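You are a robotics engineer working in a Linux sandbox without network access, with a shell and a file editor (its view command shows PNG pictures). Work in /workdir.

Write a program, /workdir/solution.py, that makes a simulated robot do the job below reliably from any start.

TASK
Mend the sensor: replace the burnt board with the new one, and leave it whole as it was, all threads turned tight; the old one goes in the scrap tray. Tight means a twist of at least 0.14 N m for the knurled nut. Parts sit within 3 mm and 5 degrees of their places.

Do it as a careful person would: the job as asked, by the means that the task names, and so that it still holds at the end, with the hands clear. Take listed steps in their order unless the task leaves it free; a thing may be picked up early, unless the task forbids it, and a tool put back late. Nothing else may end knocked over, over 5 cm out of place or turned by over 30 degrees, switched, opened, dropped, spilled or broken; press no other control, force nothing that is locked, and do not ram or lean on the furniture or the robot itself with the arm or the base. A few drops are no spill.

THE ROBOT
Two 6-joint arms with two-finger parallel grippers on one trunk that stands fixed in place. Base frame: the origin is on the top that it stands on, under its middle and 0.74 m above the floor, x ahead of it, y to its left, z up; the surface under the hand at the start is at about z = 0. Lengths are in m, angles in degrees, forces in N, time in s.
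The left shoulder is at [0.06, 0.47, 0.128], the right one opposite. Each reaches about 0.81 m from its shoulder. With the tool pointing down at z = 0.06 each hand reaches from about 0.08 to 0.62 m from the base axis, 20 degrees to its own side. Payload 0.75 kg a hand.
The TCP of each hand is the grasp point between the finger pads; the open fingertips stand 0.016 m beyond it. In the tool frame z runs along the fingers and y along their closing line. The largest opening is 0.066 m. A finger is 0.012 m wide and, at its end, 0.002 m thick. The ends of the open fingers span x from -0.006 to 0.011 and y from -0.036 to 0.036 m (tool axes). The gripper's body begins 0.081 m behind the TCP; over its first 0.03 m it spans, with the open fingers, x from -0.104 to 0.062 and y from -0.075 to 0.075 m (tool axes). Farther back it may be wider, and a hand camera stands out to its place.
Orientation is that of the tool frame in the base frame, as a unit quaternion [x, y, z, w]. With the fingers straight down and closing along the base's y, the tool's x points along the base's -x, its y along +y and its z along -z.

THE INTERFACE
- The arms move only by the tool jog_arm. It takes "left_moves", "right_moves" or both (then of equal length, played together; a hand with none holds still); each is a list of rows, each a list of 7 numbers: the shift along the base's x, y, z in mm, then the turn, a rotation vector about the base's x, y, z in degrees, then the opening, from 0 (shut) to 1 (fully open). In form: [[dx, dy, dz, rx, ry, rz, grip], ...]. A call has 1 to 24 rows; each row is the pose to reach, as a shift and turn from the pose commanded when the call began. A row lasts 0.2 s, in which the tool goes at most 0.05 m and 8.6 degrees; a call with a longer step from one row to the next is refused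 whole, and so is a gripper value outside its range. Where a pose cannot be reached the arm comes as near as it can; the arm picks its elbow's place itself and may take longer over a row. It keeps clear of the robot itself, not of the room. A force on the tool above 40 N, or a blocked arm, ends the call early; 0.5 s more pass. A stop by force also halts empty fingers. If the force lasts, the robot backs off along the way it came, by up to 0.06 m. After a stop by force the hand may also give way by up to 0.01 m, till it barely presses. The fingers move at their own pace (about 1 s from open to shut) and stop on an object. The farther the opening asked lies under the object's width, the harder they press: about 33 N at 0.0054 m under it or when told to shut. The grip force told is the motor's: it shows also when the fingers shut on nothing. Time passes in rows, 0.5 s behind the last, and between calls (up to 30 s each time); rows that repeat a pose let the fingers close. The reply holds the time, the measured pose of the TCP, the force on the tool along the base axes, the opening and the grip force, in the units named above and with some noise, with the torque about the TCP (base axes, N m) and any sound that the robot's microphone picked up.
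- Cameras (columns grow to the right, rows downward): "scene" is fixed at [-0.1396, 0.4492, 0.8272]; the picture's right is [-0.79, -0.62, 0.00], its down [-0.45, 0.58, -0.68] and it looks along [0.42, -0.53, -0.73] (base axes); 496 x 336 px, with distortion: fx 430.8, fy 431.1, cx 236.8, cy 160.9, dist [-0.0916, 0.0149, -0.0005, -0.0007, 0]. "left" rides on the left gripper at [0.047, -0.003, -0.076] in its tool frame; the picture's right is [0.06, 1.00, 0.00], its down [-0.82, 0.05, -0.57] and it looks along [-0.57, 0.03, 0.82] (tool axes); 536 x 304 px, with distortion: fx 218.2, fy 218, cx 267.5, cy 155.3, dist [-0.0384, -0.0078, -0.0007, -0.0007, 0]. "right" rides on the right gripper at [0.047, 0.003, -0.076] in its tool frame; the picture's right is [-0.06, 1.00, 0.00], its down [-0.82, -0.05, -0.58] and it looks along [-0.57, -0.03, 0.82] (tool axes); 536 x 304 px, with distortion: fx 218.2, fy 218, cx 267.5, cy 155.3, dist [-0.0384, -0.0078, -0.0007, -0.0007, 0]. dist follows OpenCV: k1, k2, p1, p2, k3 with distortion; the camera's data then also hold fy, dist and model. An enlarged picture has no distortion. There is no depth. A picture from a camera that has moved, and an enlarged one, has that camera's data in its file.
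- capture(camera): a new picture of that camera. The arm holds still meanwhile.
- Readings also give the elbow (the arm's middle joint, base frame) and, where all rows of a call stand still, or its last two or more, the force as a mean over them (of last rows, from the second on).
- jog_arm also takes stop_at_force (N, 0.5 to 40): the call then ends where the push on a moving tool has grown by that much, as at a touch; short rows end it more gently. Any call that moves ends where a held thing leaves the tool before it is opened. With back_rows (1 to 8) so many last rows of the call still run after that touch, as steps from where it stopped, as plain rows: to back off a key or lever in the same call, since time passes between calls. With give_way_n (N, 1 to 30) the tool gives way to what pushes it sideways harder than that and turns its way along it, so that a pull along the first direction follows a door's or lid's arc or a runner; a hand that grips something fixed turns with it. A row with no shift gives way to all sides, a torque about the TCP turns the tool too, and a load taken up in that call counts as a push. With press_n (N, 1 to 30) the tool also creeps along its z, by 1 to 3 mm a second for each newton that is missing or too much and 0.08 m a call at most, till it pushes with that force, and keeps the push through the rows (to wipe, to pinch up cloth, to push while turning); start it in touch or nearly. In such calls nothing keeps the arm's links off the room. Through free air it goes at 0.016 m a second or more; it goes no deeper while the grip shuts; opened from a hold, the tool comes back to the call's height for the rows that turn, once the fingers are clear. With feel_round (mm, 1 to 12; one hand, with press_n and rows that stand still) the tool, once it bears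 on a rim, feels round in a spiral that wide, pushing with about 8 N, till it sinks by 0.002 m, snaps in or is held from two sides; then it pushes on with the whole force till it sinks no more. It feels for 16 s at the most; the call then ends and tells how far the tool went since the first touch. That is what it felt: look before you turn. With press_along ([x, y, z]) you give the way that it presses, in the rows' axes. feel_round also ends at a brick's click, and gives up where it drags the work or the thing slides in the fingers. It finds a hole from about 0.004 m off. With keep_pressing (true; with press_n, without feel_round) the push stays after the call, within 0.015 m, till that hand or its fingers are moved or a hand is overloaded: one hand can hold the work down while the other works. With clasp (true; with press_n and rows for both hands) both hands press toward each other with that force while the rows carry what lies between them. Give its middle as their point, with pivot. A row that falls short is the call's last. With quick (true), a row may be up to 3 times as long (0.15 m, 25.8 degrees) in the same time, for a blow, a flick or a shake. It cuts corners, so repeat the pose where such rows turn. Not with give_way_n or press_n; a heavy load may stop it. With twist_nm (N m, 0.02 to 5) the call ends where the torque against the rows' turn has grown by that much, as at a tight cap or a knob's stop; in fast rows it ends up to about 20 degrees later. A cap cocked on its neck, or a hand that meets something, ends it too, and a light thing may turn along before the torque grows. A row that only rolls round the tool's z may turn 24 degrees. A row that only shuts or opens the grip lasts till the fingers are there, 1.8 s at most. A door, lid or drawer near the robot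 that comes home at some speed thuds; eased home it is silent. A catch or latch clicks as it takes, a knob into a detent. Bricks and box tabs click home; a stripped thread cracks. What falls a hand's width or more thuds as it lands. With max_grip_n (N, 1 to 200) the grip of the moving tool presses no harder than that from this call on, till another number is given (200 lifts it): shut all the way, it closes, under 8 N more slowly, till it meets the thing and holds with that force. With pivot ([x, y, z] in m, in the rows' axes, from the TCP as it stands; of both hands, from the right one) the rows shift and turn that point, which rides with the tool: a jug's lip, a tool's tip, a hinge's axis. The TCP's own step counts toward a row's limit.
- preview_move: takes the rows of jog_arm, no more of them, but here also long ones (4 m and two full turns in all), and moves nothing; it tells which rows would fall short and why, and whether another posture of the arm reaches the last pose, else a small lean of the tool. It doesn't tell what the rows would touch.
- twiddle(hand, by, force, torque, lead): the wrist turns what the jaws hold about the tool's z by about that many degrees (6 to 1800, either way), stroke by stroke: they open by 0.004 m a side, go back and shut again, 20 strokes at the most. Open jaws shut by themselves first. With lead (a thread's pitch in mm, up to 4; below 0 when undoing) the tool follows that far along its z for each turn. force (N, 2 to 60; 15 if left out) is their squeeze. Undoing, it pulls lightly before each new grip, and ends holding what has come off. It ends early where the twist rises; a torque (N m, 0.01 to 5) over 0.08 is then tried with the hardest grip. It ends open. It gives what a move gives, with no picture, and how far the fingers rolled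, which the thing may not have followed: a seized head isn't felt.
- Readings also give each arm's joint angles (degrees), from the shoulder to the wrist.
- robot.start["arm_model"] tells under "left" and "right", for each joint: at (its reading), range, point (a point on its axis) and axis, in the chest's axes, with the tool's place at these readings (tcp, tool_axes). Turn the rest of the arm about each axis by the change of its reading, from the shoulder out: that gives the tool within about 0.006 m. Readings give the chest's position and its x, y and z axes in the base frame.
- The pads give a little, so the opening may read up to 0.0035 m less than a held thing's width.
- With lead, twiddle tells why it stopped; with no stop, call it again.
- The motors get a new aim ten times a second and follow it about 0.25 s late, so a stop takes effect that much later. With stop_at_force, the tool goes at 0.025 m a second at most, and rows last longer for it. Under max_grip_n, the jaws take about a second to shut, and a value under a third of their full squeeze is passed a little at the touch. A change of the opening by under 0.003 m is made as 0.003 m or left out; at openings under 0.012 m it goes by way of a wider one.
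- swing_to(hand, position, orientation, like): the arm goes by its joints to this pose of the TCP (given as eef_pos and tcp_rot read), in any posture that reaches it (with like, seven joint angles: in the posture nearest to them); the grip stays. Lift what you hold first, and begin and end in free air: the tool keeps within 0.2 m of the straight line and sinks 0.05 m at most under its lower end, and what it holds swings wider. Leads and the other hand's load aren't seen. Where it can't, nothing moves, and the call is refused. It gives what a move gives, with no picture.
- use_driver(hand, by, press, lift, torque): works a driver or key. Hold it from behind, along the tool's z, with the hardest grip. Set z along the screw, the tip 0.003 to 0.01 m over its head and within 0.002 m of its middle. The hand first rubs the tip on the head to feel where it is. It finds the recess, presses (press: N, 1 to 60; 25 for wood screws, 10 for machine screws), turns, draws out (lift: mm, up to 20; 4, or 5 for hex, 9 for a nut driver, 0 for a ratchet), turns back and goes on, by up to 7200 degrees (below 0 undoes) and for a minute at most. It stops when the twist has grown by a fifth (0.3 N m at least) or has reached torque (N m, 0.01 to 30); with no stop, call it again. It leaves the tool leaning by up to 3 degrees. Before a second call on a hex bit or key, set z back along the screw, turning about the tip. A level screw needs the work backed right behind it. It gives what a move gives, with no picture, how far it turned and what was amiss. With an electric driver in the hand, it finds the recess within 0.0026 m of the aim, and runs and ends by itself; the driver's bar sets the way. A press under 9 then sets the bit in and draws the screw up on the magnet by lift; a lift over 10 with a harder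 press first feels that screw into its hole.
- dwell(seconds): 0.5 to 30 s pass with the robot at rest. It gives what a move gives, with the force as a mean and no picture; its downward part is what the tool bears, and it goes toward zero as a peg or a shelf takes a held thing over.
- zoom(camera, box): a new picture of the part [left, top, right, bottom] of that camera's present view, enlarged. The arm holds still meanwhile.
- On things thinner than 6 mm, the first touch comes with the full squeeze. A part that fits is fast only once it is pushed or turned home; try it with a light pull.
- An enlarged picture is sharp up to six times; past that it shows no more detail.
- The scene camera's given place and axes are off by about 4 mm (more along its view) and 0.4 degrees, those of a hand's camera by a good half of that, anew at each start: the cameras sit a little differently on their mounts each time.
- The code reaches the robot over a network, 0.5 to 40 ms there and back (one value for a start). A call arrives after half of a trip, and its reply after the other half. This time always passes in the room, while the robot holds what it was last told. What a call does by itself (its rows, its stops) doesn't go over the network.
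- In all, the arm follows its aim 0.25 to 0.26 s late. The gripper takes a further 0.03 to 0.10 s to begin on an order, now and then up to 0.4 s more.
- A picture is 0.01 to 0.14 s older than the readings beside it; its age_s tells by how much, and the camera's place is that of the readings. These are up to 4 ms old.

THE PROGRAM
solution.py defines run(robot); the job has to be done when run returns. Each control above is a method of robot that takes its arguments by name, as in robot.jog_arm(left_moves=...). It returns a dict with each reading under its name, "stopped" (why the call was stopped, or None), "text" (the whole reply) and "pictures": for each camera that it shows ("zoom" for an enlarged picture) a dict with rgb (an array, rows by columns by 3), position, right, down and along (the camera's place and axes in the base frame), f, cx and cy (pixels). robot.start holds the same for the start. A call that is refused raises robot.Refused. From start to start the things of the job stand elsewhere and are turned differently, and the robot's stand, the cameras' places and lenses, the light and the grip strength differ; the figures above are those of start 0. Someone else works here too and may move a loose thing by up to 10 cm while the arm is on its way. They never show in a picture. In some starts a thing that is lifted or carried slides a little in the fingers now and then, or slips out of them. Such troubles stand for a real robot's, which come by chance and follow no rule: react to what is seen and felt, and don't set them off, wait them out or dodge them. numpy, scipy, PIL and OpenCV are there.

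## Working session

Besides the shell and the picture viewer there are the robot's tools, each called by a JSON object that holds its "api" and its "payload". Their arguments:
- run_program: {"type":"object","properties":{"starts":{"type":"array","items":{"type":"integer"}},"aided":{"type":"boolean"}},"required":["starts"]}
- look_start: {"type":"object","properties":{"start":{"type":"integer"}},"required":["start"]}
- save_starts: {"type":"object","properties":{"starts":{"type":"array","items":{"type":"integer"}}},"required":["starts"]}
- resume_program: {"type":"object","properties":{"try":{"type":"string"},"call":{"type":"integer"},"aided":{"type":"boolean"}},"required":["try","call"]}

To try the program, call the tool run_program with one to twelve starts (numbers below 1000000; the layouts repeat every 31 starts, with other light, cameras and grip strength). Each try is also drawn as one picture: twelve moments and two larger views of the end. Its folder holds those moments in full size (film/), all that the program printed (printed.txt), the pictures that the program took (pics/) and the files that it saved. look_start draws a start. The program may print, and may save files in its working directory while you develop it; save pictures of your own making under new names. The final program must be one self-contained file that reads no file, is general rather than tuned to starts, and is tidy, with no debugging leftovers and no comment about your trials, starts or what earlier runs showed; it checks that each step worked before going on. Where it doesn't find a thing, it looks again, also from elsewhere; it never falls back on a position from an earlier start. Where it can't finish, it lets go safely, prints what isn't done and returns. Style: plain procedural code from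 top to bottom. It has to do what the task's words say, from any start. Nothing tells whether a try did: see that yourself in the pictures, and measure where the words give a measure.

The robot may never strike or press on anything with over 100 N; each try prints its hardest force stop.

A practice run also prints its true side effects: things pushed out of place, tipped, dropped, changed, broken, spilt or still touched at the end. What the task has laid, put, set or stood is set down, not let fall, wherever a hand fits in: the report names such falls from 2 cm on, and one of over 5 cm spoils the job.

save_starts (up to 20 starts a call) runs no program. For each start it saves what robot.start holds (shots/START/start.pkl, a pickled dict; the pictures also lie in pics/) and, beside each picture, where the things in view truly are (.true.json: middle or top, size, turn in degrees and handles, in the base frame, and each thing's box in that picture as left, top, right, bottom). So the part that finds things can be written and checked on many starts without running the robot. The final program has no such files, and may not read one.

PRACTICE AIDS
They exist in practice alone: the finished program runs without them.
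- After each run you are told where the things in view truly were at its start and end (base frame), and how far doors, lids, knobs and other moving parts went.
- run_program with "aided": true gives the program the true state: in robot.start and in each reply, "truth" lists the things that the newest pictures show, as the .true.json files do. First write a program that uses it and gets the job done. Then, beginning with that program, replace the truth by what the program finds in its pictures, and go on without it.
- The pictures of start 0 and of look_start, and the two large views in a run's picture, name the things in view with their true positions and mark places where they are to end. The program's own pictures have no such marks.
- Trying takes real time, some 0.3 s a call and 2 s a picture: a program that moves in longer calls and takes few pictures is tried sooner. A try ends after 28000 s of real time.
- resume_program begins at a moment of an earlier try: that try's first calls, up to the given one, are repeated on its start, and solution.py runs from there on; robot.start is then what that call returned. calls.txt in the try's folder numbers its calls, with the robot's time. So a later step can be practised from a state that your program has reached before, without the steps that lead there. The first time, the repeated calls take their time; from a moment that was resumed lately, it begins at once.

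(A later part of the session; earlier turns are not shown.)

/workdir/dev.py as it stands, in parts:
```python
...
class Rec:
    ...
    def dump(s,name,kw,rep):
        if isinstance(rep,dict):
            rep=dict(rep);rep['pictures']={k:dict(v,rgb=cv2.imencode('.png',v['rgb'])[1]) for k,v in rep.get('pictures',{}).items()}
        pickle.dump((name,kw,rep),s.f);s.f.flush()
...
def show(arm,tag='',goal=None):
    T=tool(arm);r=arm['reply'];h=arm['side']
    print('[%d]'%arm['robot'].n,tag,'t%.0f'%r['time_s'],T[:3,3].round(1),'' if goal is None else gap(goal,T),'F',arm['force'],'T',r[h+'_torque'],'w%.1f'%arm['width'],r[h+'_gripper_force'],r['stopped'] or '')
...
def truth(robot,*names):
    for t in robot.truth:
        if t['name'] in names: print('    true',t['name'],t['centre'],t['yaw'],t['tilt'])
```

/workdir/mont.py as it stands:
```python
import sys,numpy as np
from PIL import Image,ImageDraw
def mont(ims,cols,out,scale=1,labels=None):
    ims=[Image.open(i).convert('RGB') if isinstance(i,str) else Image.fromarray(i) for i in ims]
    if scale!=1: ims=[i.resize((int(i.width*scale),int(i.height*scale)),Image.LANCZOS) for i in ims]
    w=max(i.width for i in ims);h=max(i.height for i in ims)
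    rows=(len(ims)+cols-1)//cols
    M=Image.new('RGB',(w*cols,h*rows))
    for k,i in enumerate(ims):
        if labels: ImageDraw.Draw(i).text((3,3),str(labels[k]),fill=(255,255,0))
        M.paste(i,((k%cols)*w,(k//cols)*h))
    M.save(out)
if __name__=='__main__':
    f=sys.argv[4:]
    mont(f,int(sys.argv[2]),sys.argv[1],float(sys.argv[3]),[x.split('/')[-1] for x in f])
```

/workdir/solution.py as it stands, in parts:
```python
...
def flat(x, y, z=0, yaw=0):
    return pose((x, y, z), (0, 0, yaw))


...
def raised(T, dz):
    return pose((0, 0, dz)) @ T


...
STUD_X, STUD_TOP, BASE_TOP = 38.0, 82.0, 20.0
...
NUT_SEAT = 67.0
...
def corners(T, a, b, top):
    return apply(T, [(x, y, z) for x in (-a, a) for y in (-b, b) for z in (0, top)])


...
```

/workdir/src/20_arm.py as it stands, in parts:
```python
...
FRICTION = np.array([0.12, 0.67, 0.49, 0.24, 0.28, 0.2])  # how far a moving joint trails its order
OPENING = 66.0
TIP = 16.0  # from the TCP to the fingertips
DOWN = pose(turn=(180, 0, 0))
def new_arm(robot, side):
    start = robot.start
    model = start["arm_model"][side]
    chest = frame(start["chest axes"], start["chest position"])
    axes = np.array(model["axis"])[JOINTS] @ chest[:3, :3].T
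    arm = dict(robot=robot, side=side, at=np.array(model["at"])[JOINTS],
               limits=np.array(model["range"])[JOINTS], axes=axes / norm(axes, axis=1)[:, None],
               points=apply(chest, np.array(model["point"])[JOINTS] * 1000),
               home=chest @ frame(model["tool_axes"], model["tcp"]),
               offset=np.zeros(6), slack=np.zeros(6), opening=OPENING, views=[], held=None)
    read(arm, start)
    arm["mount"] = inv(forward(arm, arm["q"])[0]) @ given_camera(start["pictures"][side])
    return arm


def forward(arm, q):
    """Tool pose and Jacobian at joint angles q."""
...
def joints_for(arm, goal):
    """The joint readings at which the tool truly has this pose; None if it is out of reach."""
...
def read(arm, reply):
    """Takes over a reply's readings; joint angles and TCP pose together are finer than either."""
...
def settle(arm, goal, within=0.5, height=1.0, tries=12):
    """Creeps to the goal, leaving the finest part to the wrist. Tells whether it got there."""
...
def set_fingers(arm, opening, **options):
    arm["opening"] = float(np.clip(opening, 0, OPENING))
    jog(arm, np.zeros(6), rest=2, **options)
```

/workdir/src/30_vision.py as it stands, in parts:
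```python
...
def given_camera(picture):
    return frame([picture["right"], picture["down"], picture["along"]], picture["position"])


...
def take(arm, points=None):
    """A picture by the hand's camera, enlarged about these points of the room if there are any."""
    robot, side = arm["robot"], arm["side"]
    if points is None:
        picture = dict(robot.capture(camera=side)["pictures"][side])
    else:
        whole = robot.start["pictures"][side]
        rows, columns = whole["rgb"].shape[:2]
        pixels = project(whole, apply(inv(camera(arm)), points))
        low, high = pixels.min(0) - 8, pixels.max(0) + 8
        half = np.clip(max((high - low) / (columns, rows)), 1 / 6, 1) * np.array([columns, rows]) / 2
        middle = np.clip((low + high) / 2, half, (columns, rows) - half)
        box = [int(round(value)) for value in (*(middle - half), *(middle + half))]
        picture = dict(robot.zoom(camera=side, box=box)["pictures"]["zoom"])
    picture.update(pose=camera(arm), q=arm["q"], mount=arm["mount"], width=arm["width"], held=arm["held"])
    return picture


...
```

View /workdir/tmp/m.png

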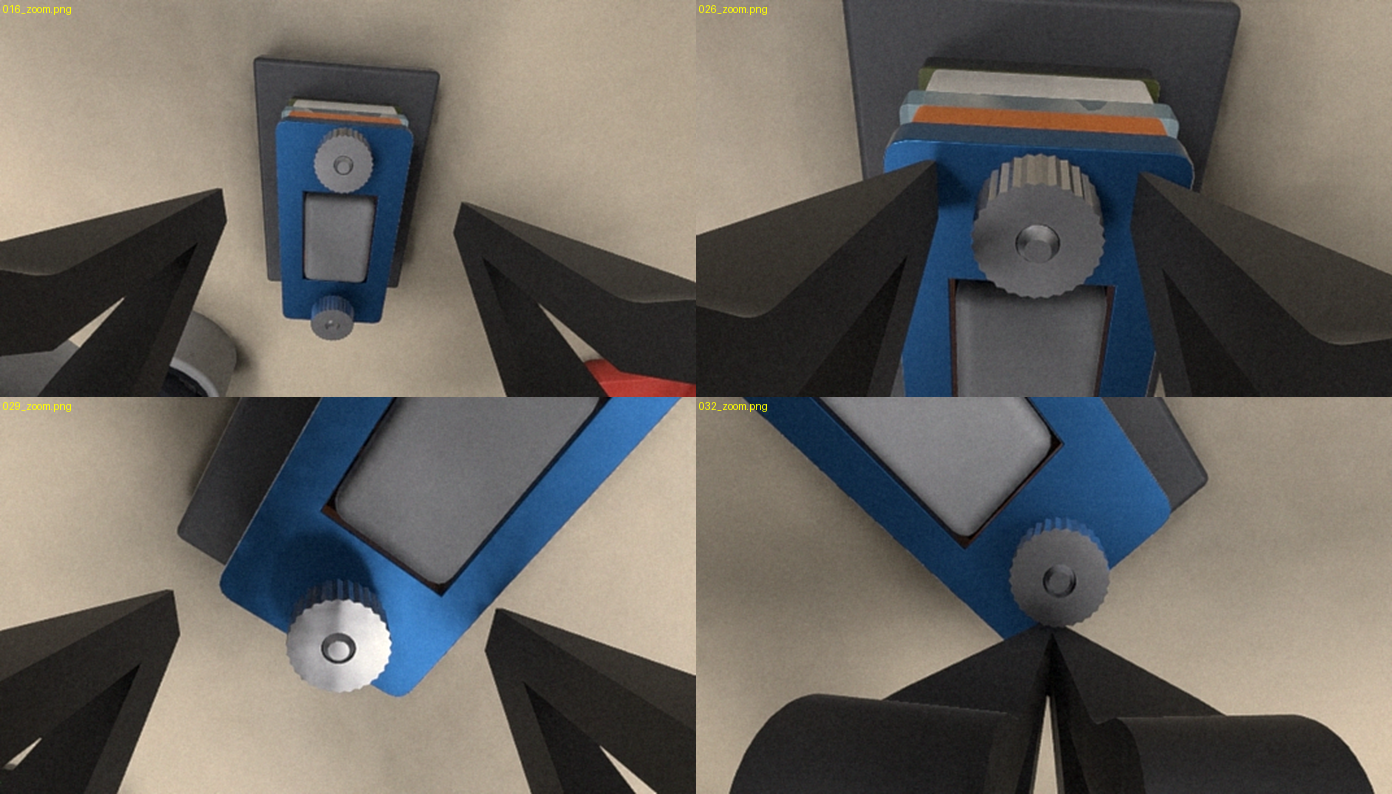

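```bash
cd /workdir && python3 -c "
import pickle,json,numpy as np,glob
np.set_printoptions(precision=2,suppress=True,linewidth=200)
s=pickle.load(open('shots/0/start.pkl','rb'))
m=s['arm_model']['left']
print(m['range']);print(np.array(m['axis']));print(np.array(m['point']));print(m['at'])
for k in range(31):
    T={}
    for f in glob.glob('shots/%d/pics/*.true.json'%k):
        j=json.load(open(f))
        for t in (j if isinstance(j,list) else j['things']): T[t['name']]=t
    def c(n): return (np.array(T[n]['centre'][:2])*1000).round().astype(int).tolist()+[T[n].get('yaw',T[n].get('turn'))] if n in T else None
    print(k,c('sensor base'),c('board'),c('scrap tray'),c('touch sensor leaflet'),c('backdrop cloth'))
"

```

```text
[[-175.0, 175.0], [-104.0, 70.0], [0.0, 0.0], [2.0, 178.0], [-175.0, 175.0], [-105.0, 126.0], [-175.0, 175.0]]
[[ 0.    0.   -1.  ]
 [ 0.64  0.77  0.  ]
 [ 0.    0.    0.  ]
 [ 0.64  0.77  0.  ]
 [-0.77  0.64 -0.03]
 [ 0.64  0.77  0.  ]
 [ 0.01 -0.01  1.  ]]
[[ 0.06  0.47 -0.05]
 [ 0.06  0.47  0.  ]
 [ 0.06  0.47  0.  ]
 [ 0.12  0.42  0.29]
 [ 0.28  0.29  0.3 ]
 [ 0.35  0.23  0.3 ]
 [ 0.35  0.23  0.2 ]]
[39.95, 4.23, 0.0, 84.05, -0.01, 92.57, 39.78]
0 [186, 66, -121.0] [330, 262, -96.0] [312, -246, -110.0] [534, 88, -81.0] [324, 508, None]
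1 [231, 63, -71.0] [298, 328, -87.0] [286, -178, -111.0] [563, -38, -81.0] [324, 508, None]
2 [144, -151, -133.0] [312, 210, -89.0] [334, -361, -120.0] None [324, 408, None]
3 [222, 17, -112.0] [328, 316, -89.0] [319, -239, -67.0] [531, 128, -83.0] None
4 [154, 17, -131.0] [320, 257, -103.0] [333, -240, -101.0] [541, 124, -104.0] None
5 [143, -44, -115.0] [302, 282, -96.0] [304, -238, -106.0] [548, 41, -77.0] None
6 [159, -37, -143.0] [303, 295, -92.0] [334, -193, -60.0] [547, 61, -92.0] None
7 [329, 32, -89.0] [318, 279, -88.0] [286, -228, -104.0] [557, 4, -76.0] [324, 458, None]
8 [156, 15, -130.0] [332, 251, -107.0] [299, -201, -113.0] [530, 41, -97.0] None
9 [143, 142, -139.0] [290, 269, -106.0] [333, -124, -83.0] [562, 68, -92.0] [324, 508, None]
10 [149, -41, -134.0] [291, 300, -92.0] [282, -213, -100.0] [529, 148, -100.0] None
11 [154, -38, -113.0] [305, 312, -89.0] [288, -193, -90.0] [550, 76, -107.0] None
12 [157, 77, -126.0] [320, 244, -105.0] [301, -188, -129.0] [540, 126, -89.0] [324, 458, None]
13 [288, -70, -45.0] [248, 208, -85.0] [279, -331, -78.0] [505, -49, -82.0] [274, 408, None]
14 [135, -45, -103.0] [292, 282, -94.0] [296, -206, -107.0] [518, 16, -96.0] None
15 [296, 30, -59.0] [312, 327, -97.0] [303, -148, -82.0] [539, 7, -105.0] [324, 508, None]
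16 [110, 196, -137.0] [294, 298, -90.0] [268, -200, -60.0] [554, 133, -92.0] [324, 508, None]
17 [133, 170, -154.0] [333, 270, -102.0] [325, -137, -95.0] [548, 166, -89.0] [324, 508, None]
18 [175, -43, -134.0] [332, 199, -97.0] [274, -241, -80.0] [563, -4, -105.0] None
19 [154, 129, -127.0] [327, 257, -106.0] [289, -174, -90.0] [541, 151, -87.0] [324, 508, None]
20 [345, 93, -76.0] [285, 286, -82.0] [277, -201, -74.0] [548, 39, -98.0] [324, 508, None]
21 [181, 34, -140.0] [333, 323, -88.0] [301, -140, -93.0] [545, -27, -76.0] [324, 508, None]
22 [195, -71, -93.0] [308, 287, -91.0] [327, -144, -83.0] [547, -29, -103.0] None
23 [359, 52, -98.0] [324, 235, -97.0] [331, -285, -78.0] [534, 41, -93.0] [324, 458, None]
24 [160, 79, -118.0] [287, 242, -98.0] [319, -107, -81.0] [552, 149, -88.0] [324, 508, None]
25 [136, -71, -126.0] [309, 211, -95.0] [293, -248, -88.0] [530, 67, -69.0] [324, 408, None]
26 [120, -156, -143.0] [294, 195, -91.0] [298, -223, -79.0] None [324, 408, None]
27 [221, -11, -112.0] [314, 306, -86.0] [309, -195, -68.0] [525, -21, -87.0] None
28 [205, 95, -107.0] [336, 293, -100.0] [317, -200, -75.0] [561, 12, -105.0] [324, 508, None]
29 [221, 38, -93.0] [309, 316, -85.0] [331, -131, -107.0] [549, 121, -85.0] [324, 508, None]
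30 [238, 3, -83.0] [291, 300, -87.0] [333, -228, -83.0] [542, 11, -100.0] None
```

```bash
cd /workdir && python3 - <<'E'
import re
p='src/20_arm.py';s=open(p).read()
s=s.replace('''opening=OPENING, views=[], held=None)''','''opening=OPENING, views=[], held=None,
               lens=start["pictures"][side])''')
s=s.replace('''@ given_camera(start["pictures"][side])''','''@ given_camera(arm["lens"])''')
s+='''

def roll(arm, angle, step=23.0, **options):
    """Rolls the wrist alone; angles above zero are anticlockwise seen from above."""
    axis = forward(arm, arm["q"] + arm["slack"])[1][3:, 5]
    count = int(abs(angle) / step) + 1
    rows = [[0, 0, 0, *(axis * angle * (k + 1) / count).tolist(), arm["opening"] / OPENING] for k in range(count)]
    read(arm, arm["robot"].jog_arm(**{arm["side"] + "_moves": rows}, **options))
    arm["slack"][5] = np.sign(angle) * FRICTION[5]
    return arm["reply"]["stopped"]
'''
open(p,'w').write(s)
p='src/30_vision.py';s=open(p).read()
s=s.replace('''whole = robot.start["pictures"][side]''','''whole = arm["lens"]''')
open(p,'w').write(s)
E
cat > e5.py <<'E'
def run(robot):
    robot=Rec(robot)
    arm,S=pickle.load(open('/workdir/runs/009_start0/state.pkl','rb'));arm['robot']=robot
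    arm['lens']=pickle.load(open('/workdir/shots/0/start.pkl','rb'))['pictures']['left']
    read(arm,robot.start)
    G=S@flat(STUD_X,0,NUT_SEAT+3+TIP)@DOWN
    def at(G,q6): 
        q=joints_for(arm,G);return G@flat(0,0,0,-(q6-q[5]))
    for k in range(6):
        roll(arm,-160-arm['q'][5]);H=at(G,-160);show(arm,'back',H)
        n=robot.n;print(settle(arm,H),robot.n-n);show(arm,'at',H)
        set_fingers(arm,0,max_grip_n=30);show(arm,'shut',H)
        roll(arm,320);H=at(G,160);show(arm,'rolled',H)
        set_fingers(arm,28);show(arm,'open',H)
        take(arm,corners(S@flat(STUD_X,0,60),18,18,25));truth(robot,'knurled nut','sensor base')
        G=raised(G,1.0)
    pickle.dump(({k:v for k,v in arm.items() if k!='robot'},S,G),open('state.pkl','wb'))
E
cat src/[1-4]*.py dev.py e5.py > solution.py
```

```text
(no output)
```

{"api": "resume_program", "payload": {"try": "009_start0", "call": 21, "aided": true}}

```text
start 0: the program ran to its end; ended at 124 s after 83 calls; force stops 0; side effects: none; picture: runs/010_start0/film.png
truly, at the start (base frame, m): sensor base middle [0.186, 0.066, 0.041], turned -121.0 degrees; board middle [0.33, 0.262, 0.008], turned -96.0 degrees; lamp frame middle [0.186, 0.066, 0.036], turned -121.0 degrees; acrylic window middle [0.186, 0.066, 0.047], turned -121.0 degrees; gel carrier middle [0.186, 0.066, 0.06], turned -121.0 degrees; sensor bezel middle [0.186, 0.066, 0.063], turned -121.0 degrees; knurled nut middle [0.205, 0.098, 0.073], turned -121.0 degrees; knurled nut middle [0.166, 0.033, 0.073], turned -121.0 degrees; burnt board middle [0.186, 0.066, 0.028], turned -121.0 degrees; scrap top [0.312, -0.246, 0.004], turned -110.0 degrees; touch sensor leaflet middle [0.534, 0.088, 0.133], turned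 -81.0 degrees; scrap tray middle [0.312, -0.246, 0.013], turned -110.0 degrees; backdrop cloth middle [0.324, 0.508, 0.02], its own corners [[0.223, 0.583, 0.005], [0.269, 0.487, 0.001], [0.374, 0.417, 0.001], [0.364, 0.628, 0.001]], 28% lying open
truly, at the end (base frame, m): sensor base middle [0.148, 0.054, 0.041], turned -113.0 degrees; board middle [0.33, 0.262, 0.008], turned -96.0 degrees; lamp frame middle [0.148, 0.054, 0.036], turned -113.0 degrees; acrylic window middle [0.147, 0.054, 0.047], turned -113.0 degrees; gel carrier middle [0.147, 0.054, 0.06], turned -113.0 degrees; sensor bezel middle [0.147, 0.054, 0.063], turned -113.0 degrees; knurled nut middle [0.163, 0.089, 0.075], turned 113.0 degrees; knurled nut middle [0.133, 0.019, 0.073], turned -113.0 degrees; burnt board middle [0.148, 0.054, 0.028], turned -113.0 degrees; scrap top [0.312, -0.246, 0.004], turned -110.0 degrees; scrap tray middle [0.312, -0.246, 0.013], turned -110.0 degrees; touch sensor leaflet middle [0.534, 0.088, 0.133], turned -81.0 degrees; backdrop cloth middle [0.324, 0.508, 0.02], its own corners [[0.223, 0.583, 0.005], [0.269, 0.487, 0.001], [0.374, 0.417, 0.001], [0.364, 0.628, 0.001]], 28% lying open
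.0 
    true sensor base [0.148, 0.054, 0.041] -113.0 0
    true knurled nut [0.163, 0.089, 0.075] 113.0 0
    true knurled nut [0.133, 0.019, 0.073] -113.0 0
[51] back t84 [208.   94.9  84. ] [ 2.66 -4.06 -5.01  0.71 -0.03  1.3 ] F [ 3.2 -8.6 -0.8] T [0.19, 0.03, -0.01] w28.1 0.0 
True 5
[56] at t88 [205.4  99.2  89.5] [0.03 0.28 0.5  0.67 0.14 0.12] F [ 2.7 -5.9 -2. ] T [-0.16, -0.11, -0.05] w28.1 0.1 
[57] shut t90 [205.2 100.   89. ] [-0.17  1.11  0.03  0.75  0.18  0.14] F [ 2.9 -7.7 -1.3] T [0.12, 0.04, -0.03] w0.0 25.7 
[58] rolled t93 [205.1  99.6  89.5] [-0.27  0.73  0.46  0.74  1.33 -0.01] F [ 3.2 -7.4 -1.9] T [0.02, 0.11, 0.04] w0.0 25.6 
[59] open t94 [205.1  99.7  89.6] [-0.26  0.82  0.64  0.75  1.32  0.1 ] F [ 2.5 -5.4 -1.2] T [-0.03, -0.09, -0.04] w28.1 0.1 
    true sensor base [0.148, 0.054, 0.041] -113.0 0
    true knurled nut [0.163, 0.089, 0.075] 113.0 0
    true knurled nut [0.133, 0.019, 0.073] -113.0 0
[61] back t98 [206.3  99.5  90.5] [1.01 0.59 0.54 1.38 0.51 1.47] F [ 3.5 -9.  -0.9] T [0.15, 0.06, 0.01] w28.1 0.1 
True 6
[67] at t102 [205.   98.7  89.7] [-0.38 -0.23 -0.28  0.67  0.05  0.05] F [ 1.7 -2.  -3.7] T [-0.07, -0.12, -0.04] w28.1 0.0 
[68] shut t104 [205.5  98.1  91.2] [ 0.2  -0.77  1.16  0.34 -0.18  0.03] F [ 2.3 -6.4 -2. ] T [0.15, 0.12, 0.0] w0.0 25.7 
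[69] rolled t107 [206.5  95.9  94.1] [ 1.13 -3.02  4.12 -0.13  0.58 -0.04] F [ 3.3 -6.4 -0.3] T [0.16, 0.14, 0.01] w0.0 26.2 
[70] open t108 [206.4  95.8  94.1] [ 1.11 -3.1   4.1  -0.22  0.57 -0.03] F [ 2.2 -6.3  0.4] T [0.21, 0.03, -0.03] w28.1 0.0 
    true sensor base [0.148, 0.054, 0.041] -113.0 0
    true knurled nut [0.163, 0.089, 0.075] 113.0 0
    true knurled nut [0.133, 0.019, 0.073] -113.0 0
[72] back t112 [206.3  96.4  95. ] [ 0.99 -2.5   3.96  0.19  0.37  1.37] F [ 0.4 -1.3 -1.6] T [-0.09, 0.01, 0.03] w28.1 0.0 
True 7
[79] at t118 [205.2  98.9  91.4] [-0.13 -0.    0.38 -0.06  0.35  0.21] F [ 4.  -8.4 -0.6] T [0.21, 0.04, -0.03] w28.1 0.1 
[80] shut t119 [205.1  98.9  91.6] [-0.21  0.03  0.64 -0.12  0.33 -0.1 ] F [ 2.  -5.4 -2.2] T [-0.1, -0.13, 0.0] w0.0 25.9 
[81] rolled t123 [204.7  97.2  94.1] [-0.68 -1.74  3.06 -0.38  0.87 -0.38] F [ 3.7 -5.  -0.4] T [0.01, 0.0, 0.04] w0.0 25.9 
[82] open t124 [204.4  97.9  92.6] [-0.9  -1.03  1.55 -0.38  0.85 -0.31] F [ 2.3 -5.1  0.5] T [0.16, 0.03, -0.05] w28.1 0.1 
    true sensor base [0.148, 0.054, 0.041] -113.0 0
    true knurled nut [0.163, 0.089, 0.075] 113.0 0
    true knurled nut [0.133, 0.019, 0.073] -113.0 0
```

```bash
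cd /workdir; head -32 runs/010_start0/printed.txt; python3 mont.py tmp/m.png 3 0.9 runs/010_start0/pics/*zoom.png
```

```text
[1] back t27 [203.9  97.5  93.5] [-1.4  -1.37  7.49  0.29  1.19 -0.05] F [-2.5  6.4 -1. ] T [-0.13, -0.11, -0.01] w31.9 0.1 
False 12
[13] at t36 [205.9  98.2  87.1] [ 0.56 -0.7   1.14  0.29  0.33  0.34] F [ 3.1 -6.1 26.6] T [-0.31, 0.2, 0.08] w31.9 0.4 
[14] shut t37 [206.1  98.9  86.3] [ 0.79 -0.07  0.26  0.55 -0.3  -1.43] F [ 3.4 -7.  23.3] T [0.09, -0.02, -0.09] w17.5 33.3 
[15] rolled t41 [205.5  99.3  85.1] [ 0.19  0.39 -0.9   0.71 -1.44 -1.72] F [ 2.5 -3.1 17.6] T [-0.19, -0.28, -0.09] w17.5 32.6 
[16] open t42 [209.3 100.7  84.5] [ 3.91  1.82 -1.52  0.74 -1.34  0.21] F [ 3.4 -3.2 18.5] T [-0.38, -0.11, 0.07] w26.6 0.1 
    true sensor base [0.186, 0.066, 0.041] -120.0 0
    true knurled nut [0.205, 0.098, 0.074] -157.0 0
    true knurled nut [0.167, 0.033, 0.073] -120.0 0
[18] back t46 [207.7 103.6  84.6] [ 2.36  4.67 -2.44  0.43 -0.26 -0.02] F [ 1.3  1.9 22.2] T [-0.31, 0.0, 0.17] w27.4 0.1 
False 12
[30] at t55 [201.6  97.4  87.5] [-3.76 -1.54  0.49 -0.24  0.1  -0.38] F [-0.1 -1.9  4.3] T [0.13, 0.1, 0.01] w27.7 0.4 
[31] shut t56 [204.5  99.6  87.2] [-0.8   0.71  0.19  0.04  0.02  0.26] F [0.7 3.4 5.7] T [-0.08, 0.02, -0.05] w17.5 33.4 
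[32] rolled t60 [205.3  99.5  87.4] [-0.01  0.63  0.41  0.51  0.94 -0.1 ] F [ 2.2 -1.8 11.6] T [0.24, 0.12, -0.02] w17.5 33.1 
[33] open t61 [204.3  99.9  86. ] [-1.08  1.   -1.05  0.41  1.1   0.05] F [ 1.2 -1.3  2.8] T [0.19, 0.05, -0.04] w27.4 0.0 
    true sensor base [0.184, 0.066, 0.041] -122.0 0
    true knurled nut [0.205, 0.098, 0.075] 161.0 0
    true knurled nut [0.164, 0.034, 0.073] -122.0 0
[35] back t64 [232.9 109.9  82.5] [27.56 10.95 -5.53  1.89 -1.76  4.96] F [15.1 -3.6  3.5] T [0.34, -0.17, 0.09] w25.8 0.2 
True 11
[46] at t74 [205.5  98.7  88.3] [ 0.13 -0.18  0.32 -0.29 -0.03  0.19] F [-2.3  4.8 -1.1] T [0.18, 0.05, -0.05] w27.4 0.1 
[47] shut t76 [205.9  97.9  88.6] [ 0.57 -1.06  0.63 -0.54 -0.12  0.31] F [-1.   2.5  0. ] T [0.19, 0.04, -0.03] w0.0 25.9 
[48] rolled t79 [207.8  95.1  83.5] [ 2.47 -3.78 -4.48 -0.45  1.23  0.5 ] F [ 3.3 -7.7 -1.4] T [0.13, 0.1, 0.0] w0.0 26.4 
[49] open t80 [207.7  96.1  83.5] [ 2.32 -2.81 -4.5  -0.15  1.07  0.58] F [ 2.8 -3.2 -3.3] T [-0.19, -0.06, 0.05] w28.1 0.0 
    true sensor base [0.148, 0.054, 0.041] -113.0 0
    true knurled nut [0.163, 0.089, 0.075] 113.0 0
    true knurled nut [0.133, 0.019, 0.073] -113.0 0
[51] back t84 [208.   94.9  84. ] [ 2.66 -4.06 -5.01  0.71 -0.03  1.3 ] F [ 3.2 -8.6 -0.8] T [0.19, 0.03, -0.01] w28.1 0.0 
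True 5
[56] at t88 [205.4  99.2  89.5] [0.03 0.28 0.5  0.67 0.14 0.12] F [ 2.7 -5.9 -2. ] T [-0.16, -0.11, -0.05] w28.1 0.1 
[57] shut t90 [205.2 100.   89. ] [-0.17  1.11  0.03  0.75  0.18  0.14] F [ 2.9 -7.7 -1.3] T [0.12, 0.04, -0.03] w0.0 25.7 
[58] rolled t93 [205.1  99.6  89.5] [-0.27  0.73  0.46  0.74  1.33 -0.01] F [ 3.2 -7.4 -1.9] T [0.02, 0.11, 0.04] w0.0 25.6 
```

View /workdir/tmp/m.png

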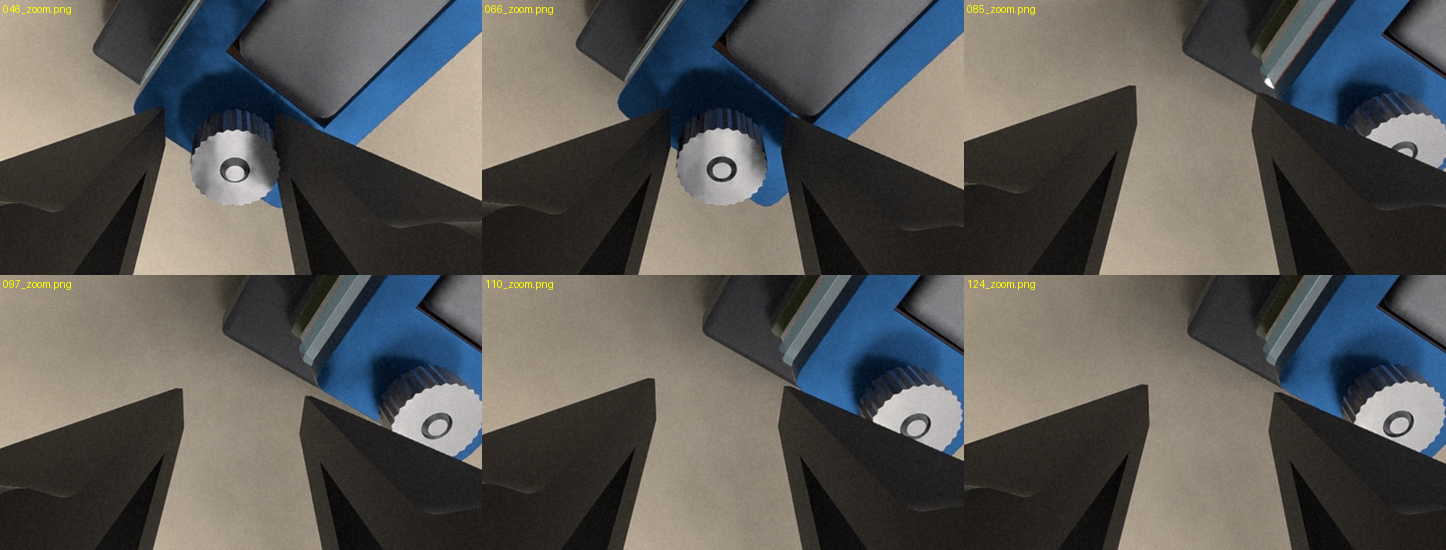

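```bash
cd /workdir && cat > rr.py <<'E'
import pickle,sys,numpy as np,cv2
np.set_printoptions(precision=2,suppress=True,linewidth=220)
def load(run):
    f=open('/workdir/runs/%s/rec.pkl'%run,'rb');out=[]
    while True:
        try: out.append(pickle.load(f))
        except Exception: break
    return out
def pic(rep):
    p=dict(list(rep['pictures'].values())[0]);p['rgb']=cv2.imdecode(p['rgb'],1);return p
if __name__=='__main__':
    R=load(sys.argv[1]);a,b=int(sys.argv[2]),int(sys.argv[3])
    for k,(n,kw,rep) in list(enumerate(R))[a:b+1]:
        h='left' if 'left_moves' in kw or kw.get('hand')=='left' or n=='start' else 'right'
        if isinstance(rep,str) or h+'_eef_pos' not in rep: print(k,n,rep if isinstance(rep,str) else '');continue
        rows=np.array(kw.get(h+'_moves',[[0]]))
        print(k,h[0],len(rows),rows[-1],np.array(rep[h+'_eef_pos'])*1000,np.array(rep[h+'_joint angles'])[[0,1,3,4,5,6]],rep[h+'_wrist_force'],[l for l in rep['text'].split('\n') if not l.startswith(('left_','right_','chest','time_s'))])
E
python3 rr.py 010_start0 0 36
```

```text
0 l 1 [0] [203.  103.3  83.4] [ 67.2  12.7 101.9   3.2  66.5 -54.6] [0.1, -0.1, -3.9] ["left joints allow a turn about the tool's z of: [120.0, -230.0]"]
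1 l 5 [   0.      0.      0.     -5.49   -1.55 -105.26    0.48] [201.9 102.1  91.2] [  66.7   12.7  100.3    4.6   68.8 -160.7] [-2.5, 6.4, -1.0] ["left joints allow a turn about the tool's z of: [10.0, -330.0]"]
2 l 3 [  1.3    4.33 -17.92   1.99  -0.06   0.29   0.48] [204.  102.5  85.1] [  66.6   13.4  100.5    4.2   68.2 -160.7] [-0.9, 0.4, 16.9] ["left joints allow a turn about the tool's z of: [10.0, -330.0]"]
3 l 1 [-1.75  0.67 -1.01  0.25  0.   -0.12  0.48] [203.9 102.6  85. ] [  66.9   13.3  100.7    3.8   68.  -160.5] [-3.2, 4.6, 17.7] ["left joints allow a turn about the tool's z of: [10.0, -330.0]"]
4 l 1 [-0.47  1.09 -0.94  0.21  0.07  0.21  0.48] [203.9 102.6  85. ] [  66.9   13.3  100.7    3.7   68.  -160.5] [-2.2, 4.3, 17.6] ["left joints allow a turn about the tool's z of: [10.0, -330.0]"]
5 l 1 [-0.48  1.11 -0.95  0.21  0.08  0.24  0.48] [203.9 102.6  85. ] [  66.9   13.3  100.7    3.7   67.9 -160.5] [0.0, -0.5, 20.4] ["left joints allow a turn about the tool's z of: [10.0, -330.0]"]
6 l 1 [-0.49  1.14 -0.97  0.22  0.08  0.24  0.48] [203.9 102.6  85. ] [  66.9   13.3  100.7    3.7   67.9 -160.4] [0.9, -1.7, 20.9] ["left joints allow a turn about the tool's z of: [10.0, -330.0]"]
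7 l 1 [-0.49  1.14 -0.97  0.21  0.08  0.16  0.48] [203.9 102.6  85. ] [  66.9   13.3  100.7    3.7   67.9 -160.2] [0.7, -0.7, 22.8] ["left joints allow a turn about the tool's z of: [10.0, -330.0]"]
8 l 1 [-0.49  1.14 -0.98  0.2   0.09  0.    0.48] [203.9 102.7  85. ] [  66.9   13.3  100.8    3.8   67.8 -160.1] [0.9, -1.1, 20.9] ["left joints allow a turn about the tool's z of: [10.0, -330.0]"]
9 l 1 [-1.8   0.4  -1.07  0.01  0.49 -0.26  0.48] [203.8 102.8  84.9] [  66.8   13.2  100.9    3.8   67.7 -159.8] [3.7, -5.9, 22.0] ["left joints allow a turn about the tool's z of: [10.0, -330.0]"]
10 l 1 [-0.16  1.1  -1.19  0.36 -0.33 -0.68  0.48] [203.9 102.9  84.9] [  66.8   13.1  101.     3.8   67.6 -159.8] [2.7, -6.2, 23.9] ["left joints allow a turn about the tool's z of: [10.0, -330.0]"]
11 l 1 [-0.56  0.78 -1.12  0.21  0.01 -0.41  0.48] [203.9 103.   84.8] [  66.8   13.1  101.1    3.8   67.5 -159.8] [3.5, -7.8, 25.9] ["left joints allow a turn about the tool's z of: [10.0, -330.0]"]
12 l 1 [-0.55  0.69 -1.02  0.19  0.01 -0.4   0.48] [203.9 103.   84.8] [  66.8   13.   101.2    3.7   67.3 -159.8] [3.4, -5.7, 25.1] ["left joints allow a turn about the tool's z of: [10.0, -330.0]"]
13 l 1 [-0.56  0.72 -1.06  0.19  0.03 -0.35  0.48] [203.9 103.   84.7] [  66.8   13.   101.2    3.7   67.3 -159.9] [3.1, -6.1, 26.6] ["left joints allow a turn about the tool's z of: [10.0, -330.0]"]
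14 l 3 [ 0.  0.  0. -0.  0.  0.  0.] [204.1 103.8  83.7] [  67.1   13.   101.4    3.    67.1 -161.1] [3.4, -7.0, 23.3] ["left joints allow a turn about the tool's z of: [10.0, -330.0]"]
15 l 14 [  0.     0.     0.    20.58 -11.96 319.11   0.  ] [203.5 104.5  82.3] [ 67.7  12.8 101.9   1.8  66.5 159.7] [2.5, -3.1, 17.6] ["left joints allow a turn about the tool's z of: [330.0, -10.0]"]
16 l 3 [ 0.    0.    0.   -0.   -0.    0.    0.42] [207.2 105.9  81.7] [ 67.1  12.9 101.9   1.9  66.5 161. ] [3.4, -3.2, 18.5] ["left joints allow a turn about the tool's z of: [330.0, -10.0]"]
17 zoom 
18 l 14 [   0.      0.      0.    -14.41   13.13 -320.4     0.42] [205.6 108.5  82. ] [  66.6   12.4  102.6    3.1   66.4 -160.2] [1.3, 1.9, 22.2] ["left joints allow a turn about the tool's z of: [10.0, -330.0]"]
19 l 3 [ -1.53 -13.85  16.5   -4.02  -0.58   0.1    0.42] [204.7 106.4  81.9] [  66.6   12.5  102.5    3.7   66.1 -161.8] [1.2, 2.9, 2.8] ["left joints allow a turn about the tool's z of: [10.0, -330.0]"]
20 l 1 [-1.25 -2.56  2.49 -0.61  0.28  1.45  0.42] [203.  104.7  82.2] [  66.7   12.7  102.2    4.    66.3 -160.9] [-0.9, 12.8, 1.7] ["left joints allow a turn about the tool's z of: [10.0, -330.0]"]
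21 l 1 [ 0.39 -0.91  2.15 -0.31 -0.13  0.34  0.42] [202.9 104.6  82.2] [  66.7   12.7  102.2    4.    66.3 -160.6] [1.6, 5.4, 5.4] ["left joints allow a turn about the tool's z of: [10.0, -330.0]"]
22 l 1 [ 2.02 -0.12  2.04 -0.11 -0.62 -0.1   0.42] [202.9 104.6  82.2] [  66.7   12.7  102.2    4.    66.3 -160.5] [2.4, 3.4, 2.5] ["left joints allow a turn about the tool's z of: [10.0, -330.0]"]
23 l 1 [ 0.48 -0.83  2.15 -0.31 -0.17  0.05  0.42] [202.9 104.5  82.2] [  66.7   12.7  102.2    4.    66.3 -160.5] [3.1, 3.3, 3.0] ["left joints allow a turn about the tool's z of: [10.0, -330.0]"]
24 l 1 [ 0.48 -0.74  2.12 -0.3  -0.17  0.05  0.42] [202.9 104.4  82.3] [  66.7   12.6  102.2    4.    66.2 -160.4] [1.8, 7.2, -2.9] ["left joints allow a turn about the tool's z of: [10.0, -330.0]"]
25 l 1 [-0.33  1.1   2.    0.26  0.07 -0.06  0.42] [202.9 104.4  82.4] [  66.8   12.6  102.2    4.    66.2 -160.3] [2.9, 3.2, -2.2] ["left joints allow a turn about the tool's z of: [10.0, -330.0]"]
26 l 1 [ 0.51 -0.59  1.93 -0.22 -0.17 -0.03  0.42] [202.9 104.5  82.8] [  66.8   12.6  102.2    4.    66.4 -160. ] [1.2, 3.7, -7.3] ["left joints allow a turn about the tool's z of: [10.0, -330.0]"]
27 l 1 [ 0.14 -0.87  1.57 -0.2  -0.27 -0.41  0.42] [202.7 104.4  83. ] [  67.1   12.6  102.1    3.4   66.4 -159.7] [1.4, 1.4, -6.5] ["left joints allow a turn about the tool's z of: [10.0, -330.0]"]
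28 l 1 [ 0.65 -0.51  1.31 -0.17 -0.2  -0.12  0.42] [204.  103.5  84.8] [  67.    12.5  101.8    3.2   66.5 -159.7] [2.4, 3.0, -5.0] ["left joints allow a turn about the tool's z of: [10.0, -330.0]"]
29 l 1 [-1.97  0.31  0.08  0.09  0.57  0.04  0.42] [199.6 100.9  86.2] [  67.6   12.5  101.6    3.6   66.5 -159.8] [2.6, 0.4, -4.7] ["left joints allow a turn about the tool's z of: [10.0, -330.0]"]
30 l 3 [  3.3    8.8  -15.47   2.8    0.38   0.92   0.42] [199.7 102.2  85. ] [  67.5   12.5  101.9    3.7   66.6 -160. ] [-0.1, -1.9, 4.3] ["left joints allow a turn about the tool's z of: [10.0, -330.0]"]
31 l 3 [0. 0. 0. 0. 0. 0. 0.] [202.5 104.5  84.7] [  67.    12.5  101.9    3.5   66.7 -159.7] [0.7, 3.4, 5.7] ["left joints allow a turn about the tool's z of: [10.0, -330.0]"]
32 l 14 [  0.     0.     0.    20.81  -4.73 319.29   0.  ] [203.3 104.2  85.1] [ 66.6  13.  101.2   4.3  67.8 159.2] [2.2, -1.8, 11.6] ["left joints allow a turn about the tool's z of: [330.0, -10.0]"]
33 l 3 [ 0.    0.    0.   -0.   -0.    0.    0.42] [202.2 104.6  83.7] [ 66.6  13.  101.5   4.5  67.4 159.3] [1.2, -1.3, 2.8] ["left joints allow a turn about the tool's z of: [330.0, -10.0]"]
34 zoom 
35 l 14 [   0.      0.      0.    -25.85    5.8  -318.2     0.42] [230.5 115.   79.6] [  63.9   13.8  101.1    1.    67.4 -157.1] [15.1, -3.6, 3.5] ["left joints allow a turn about the tool's z of: [10.0, -330.0]"]
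36 l 5 [-29.1  -14.58  15.67  -3.39   3.26  -4.16   0.42] [189.7  99.7  86.1] [  67.7   12.9  101.2    6.5   68.1 -161.7] [6.7, -0.6, -6.0] ["left joints allow a turn about the tool's z of: [10.0, -330.0]"]
```

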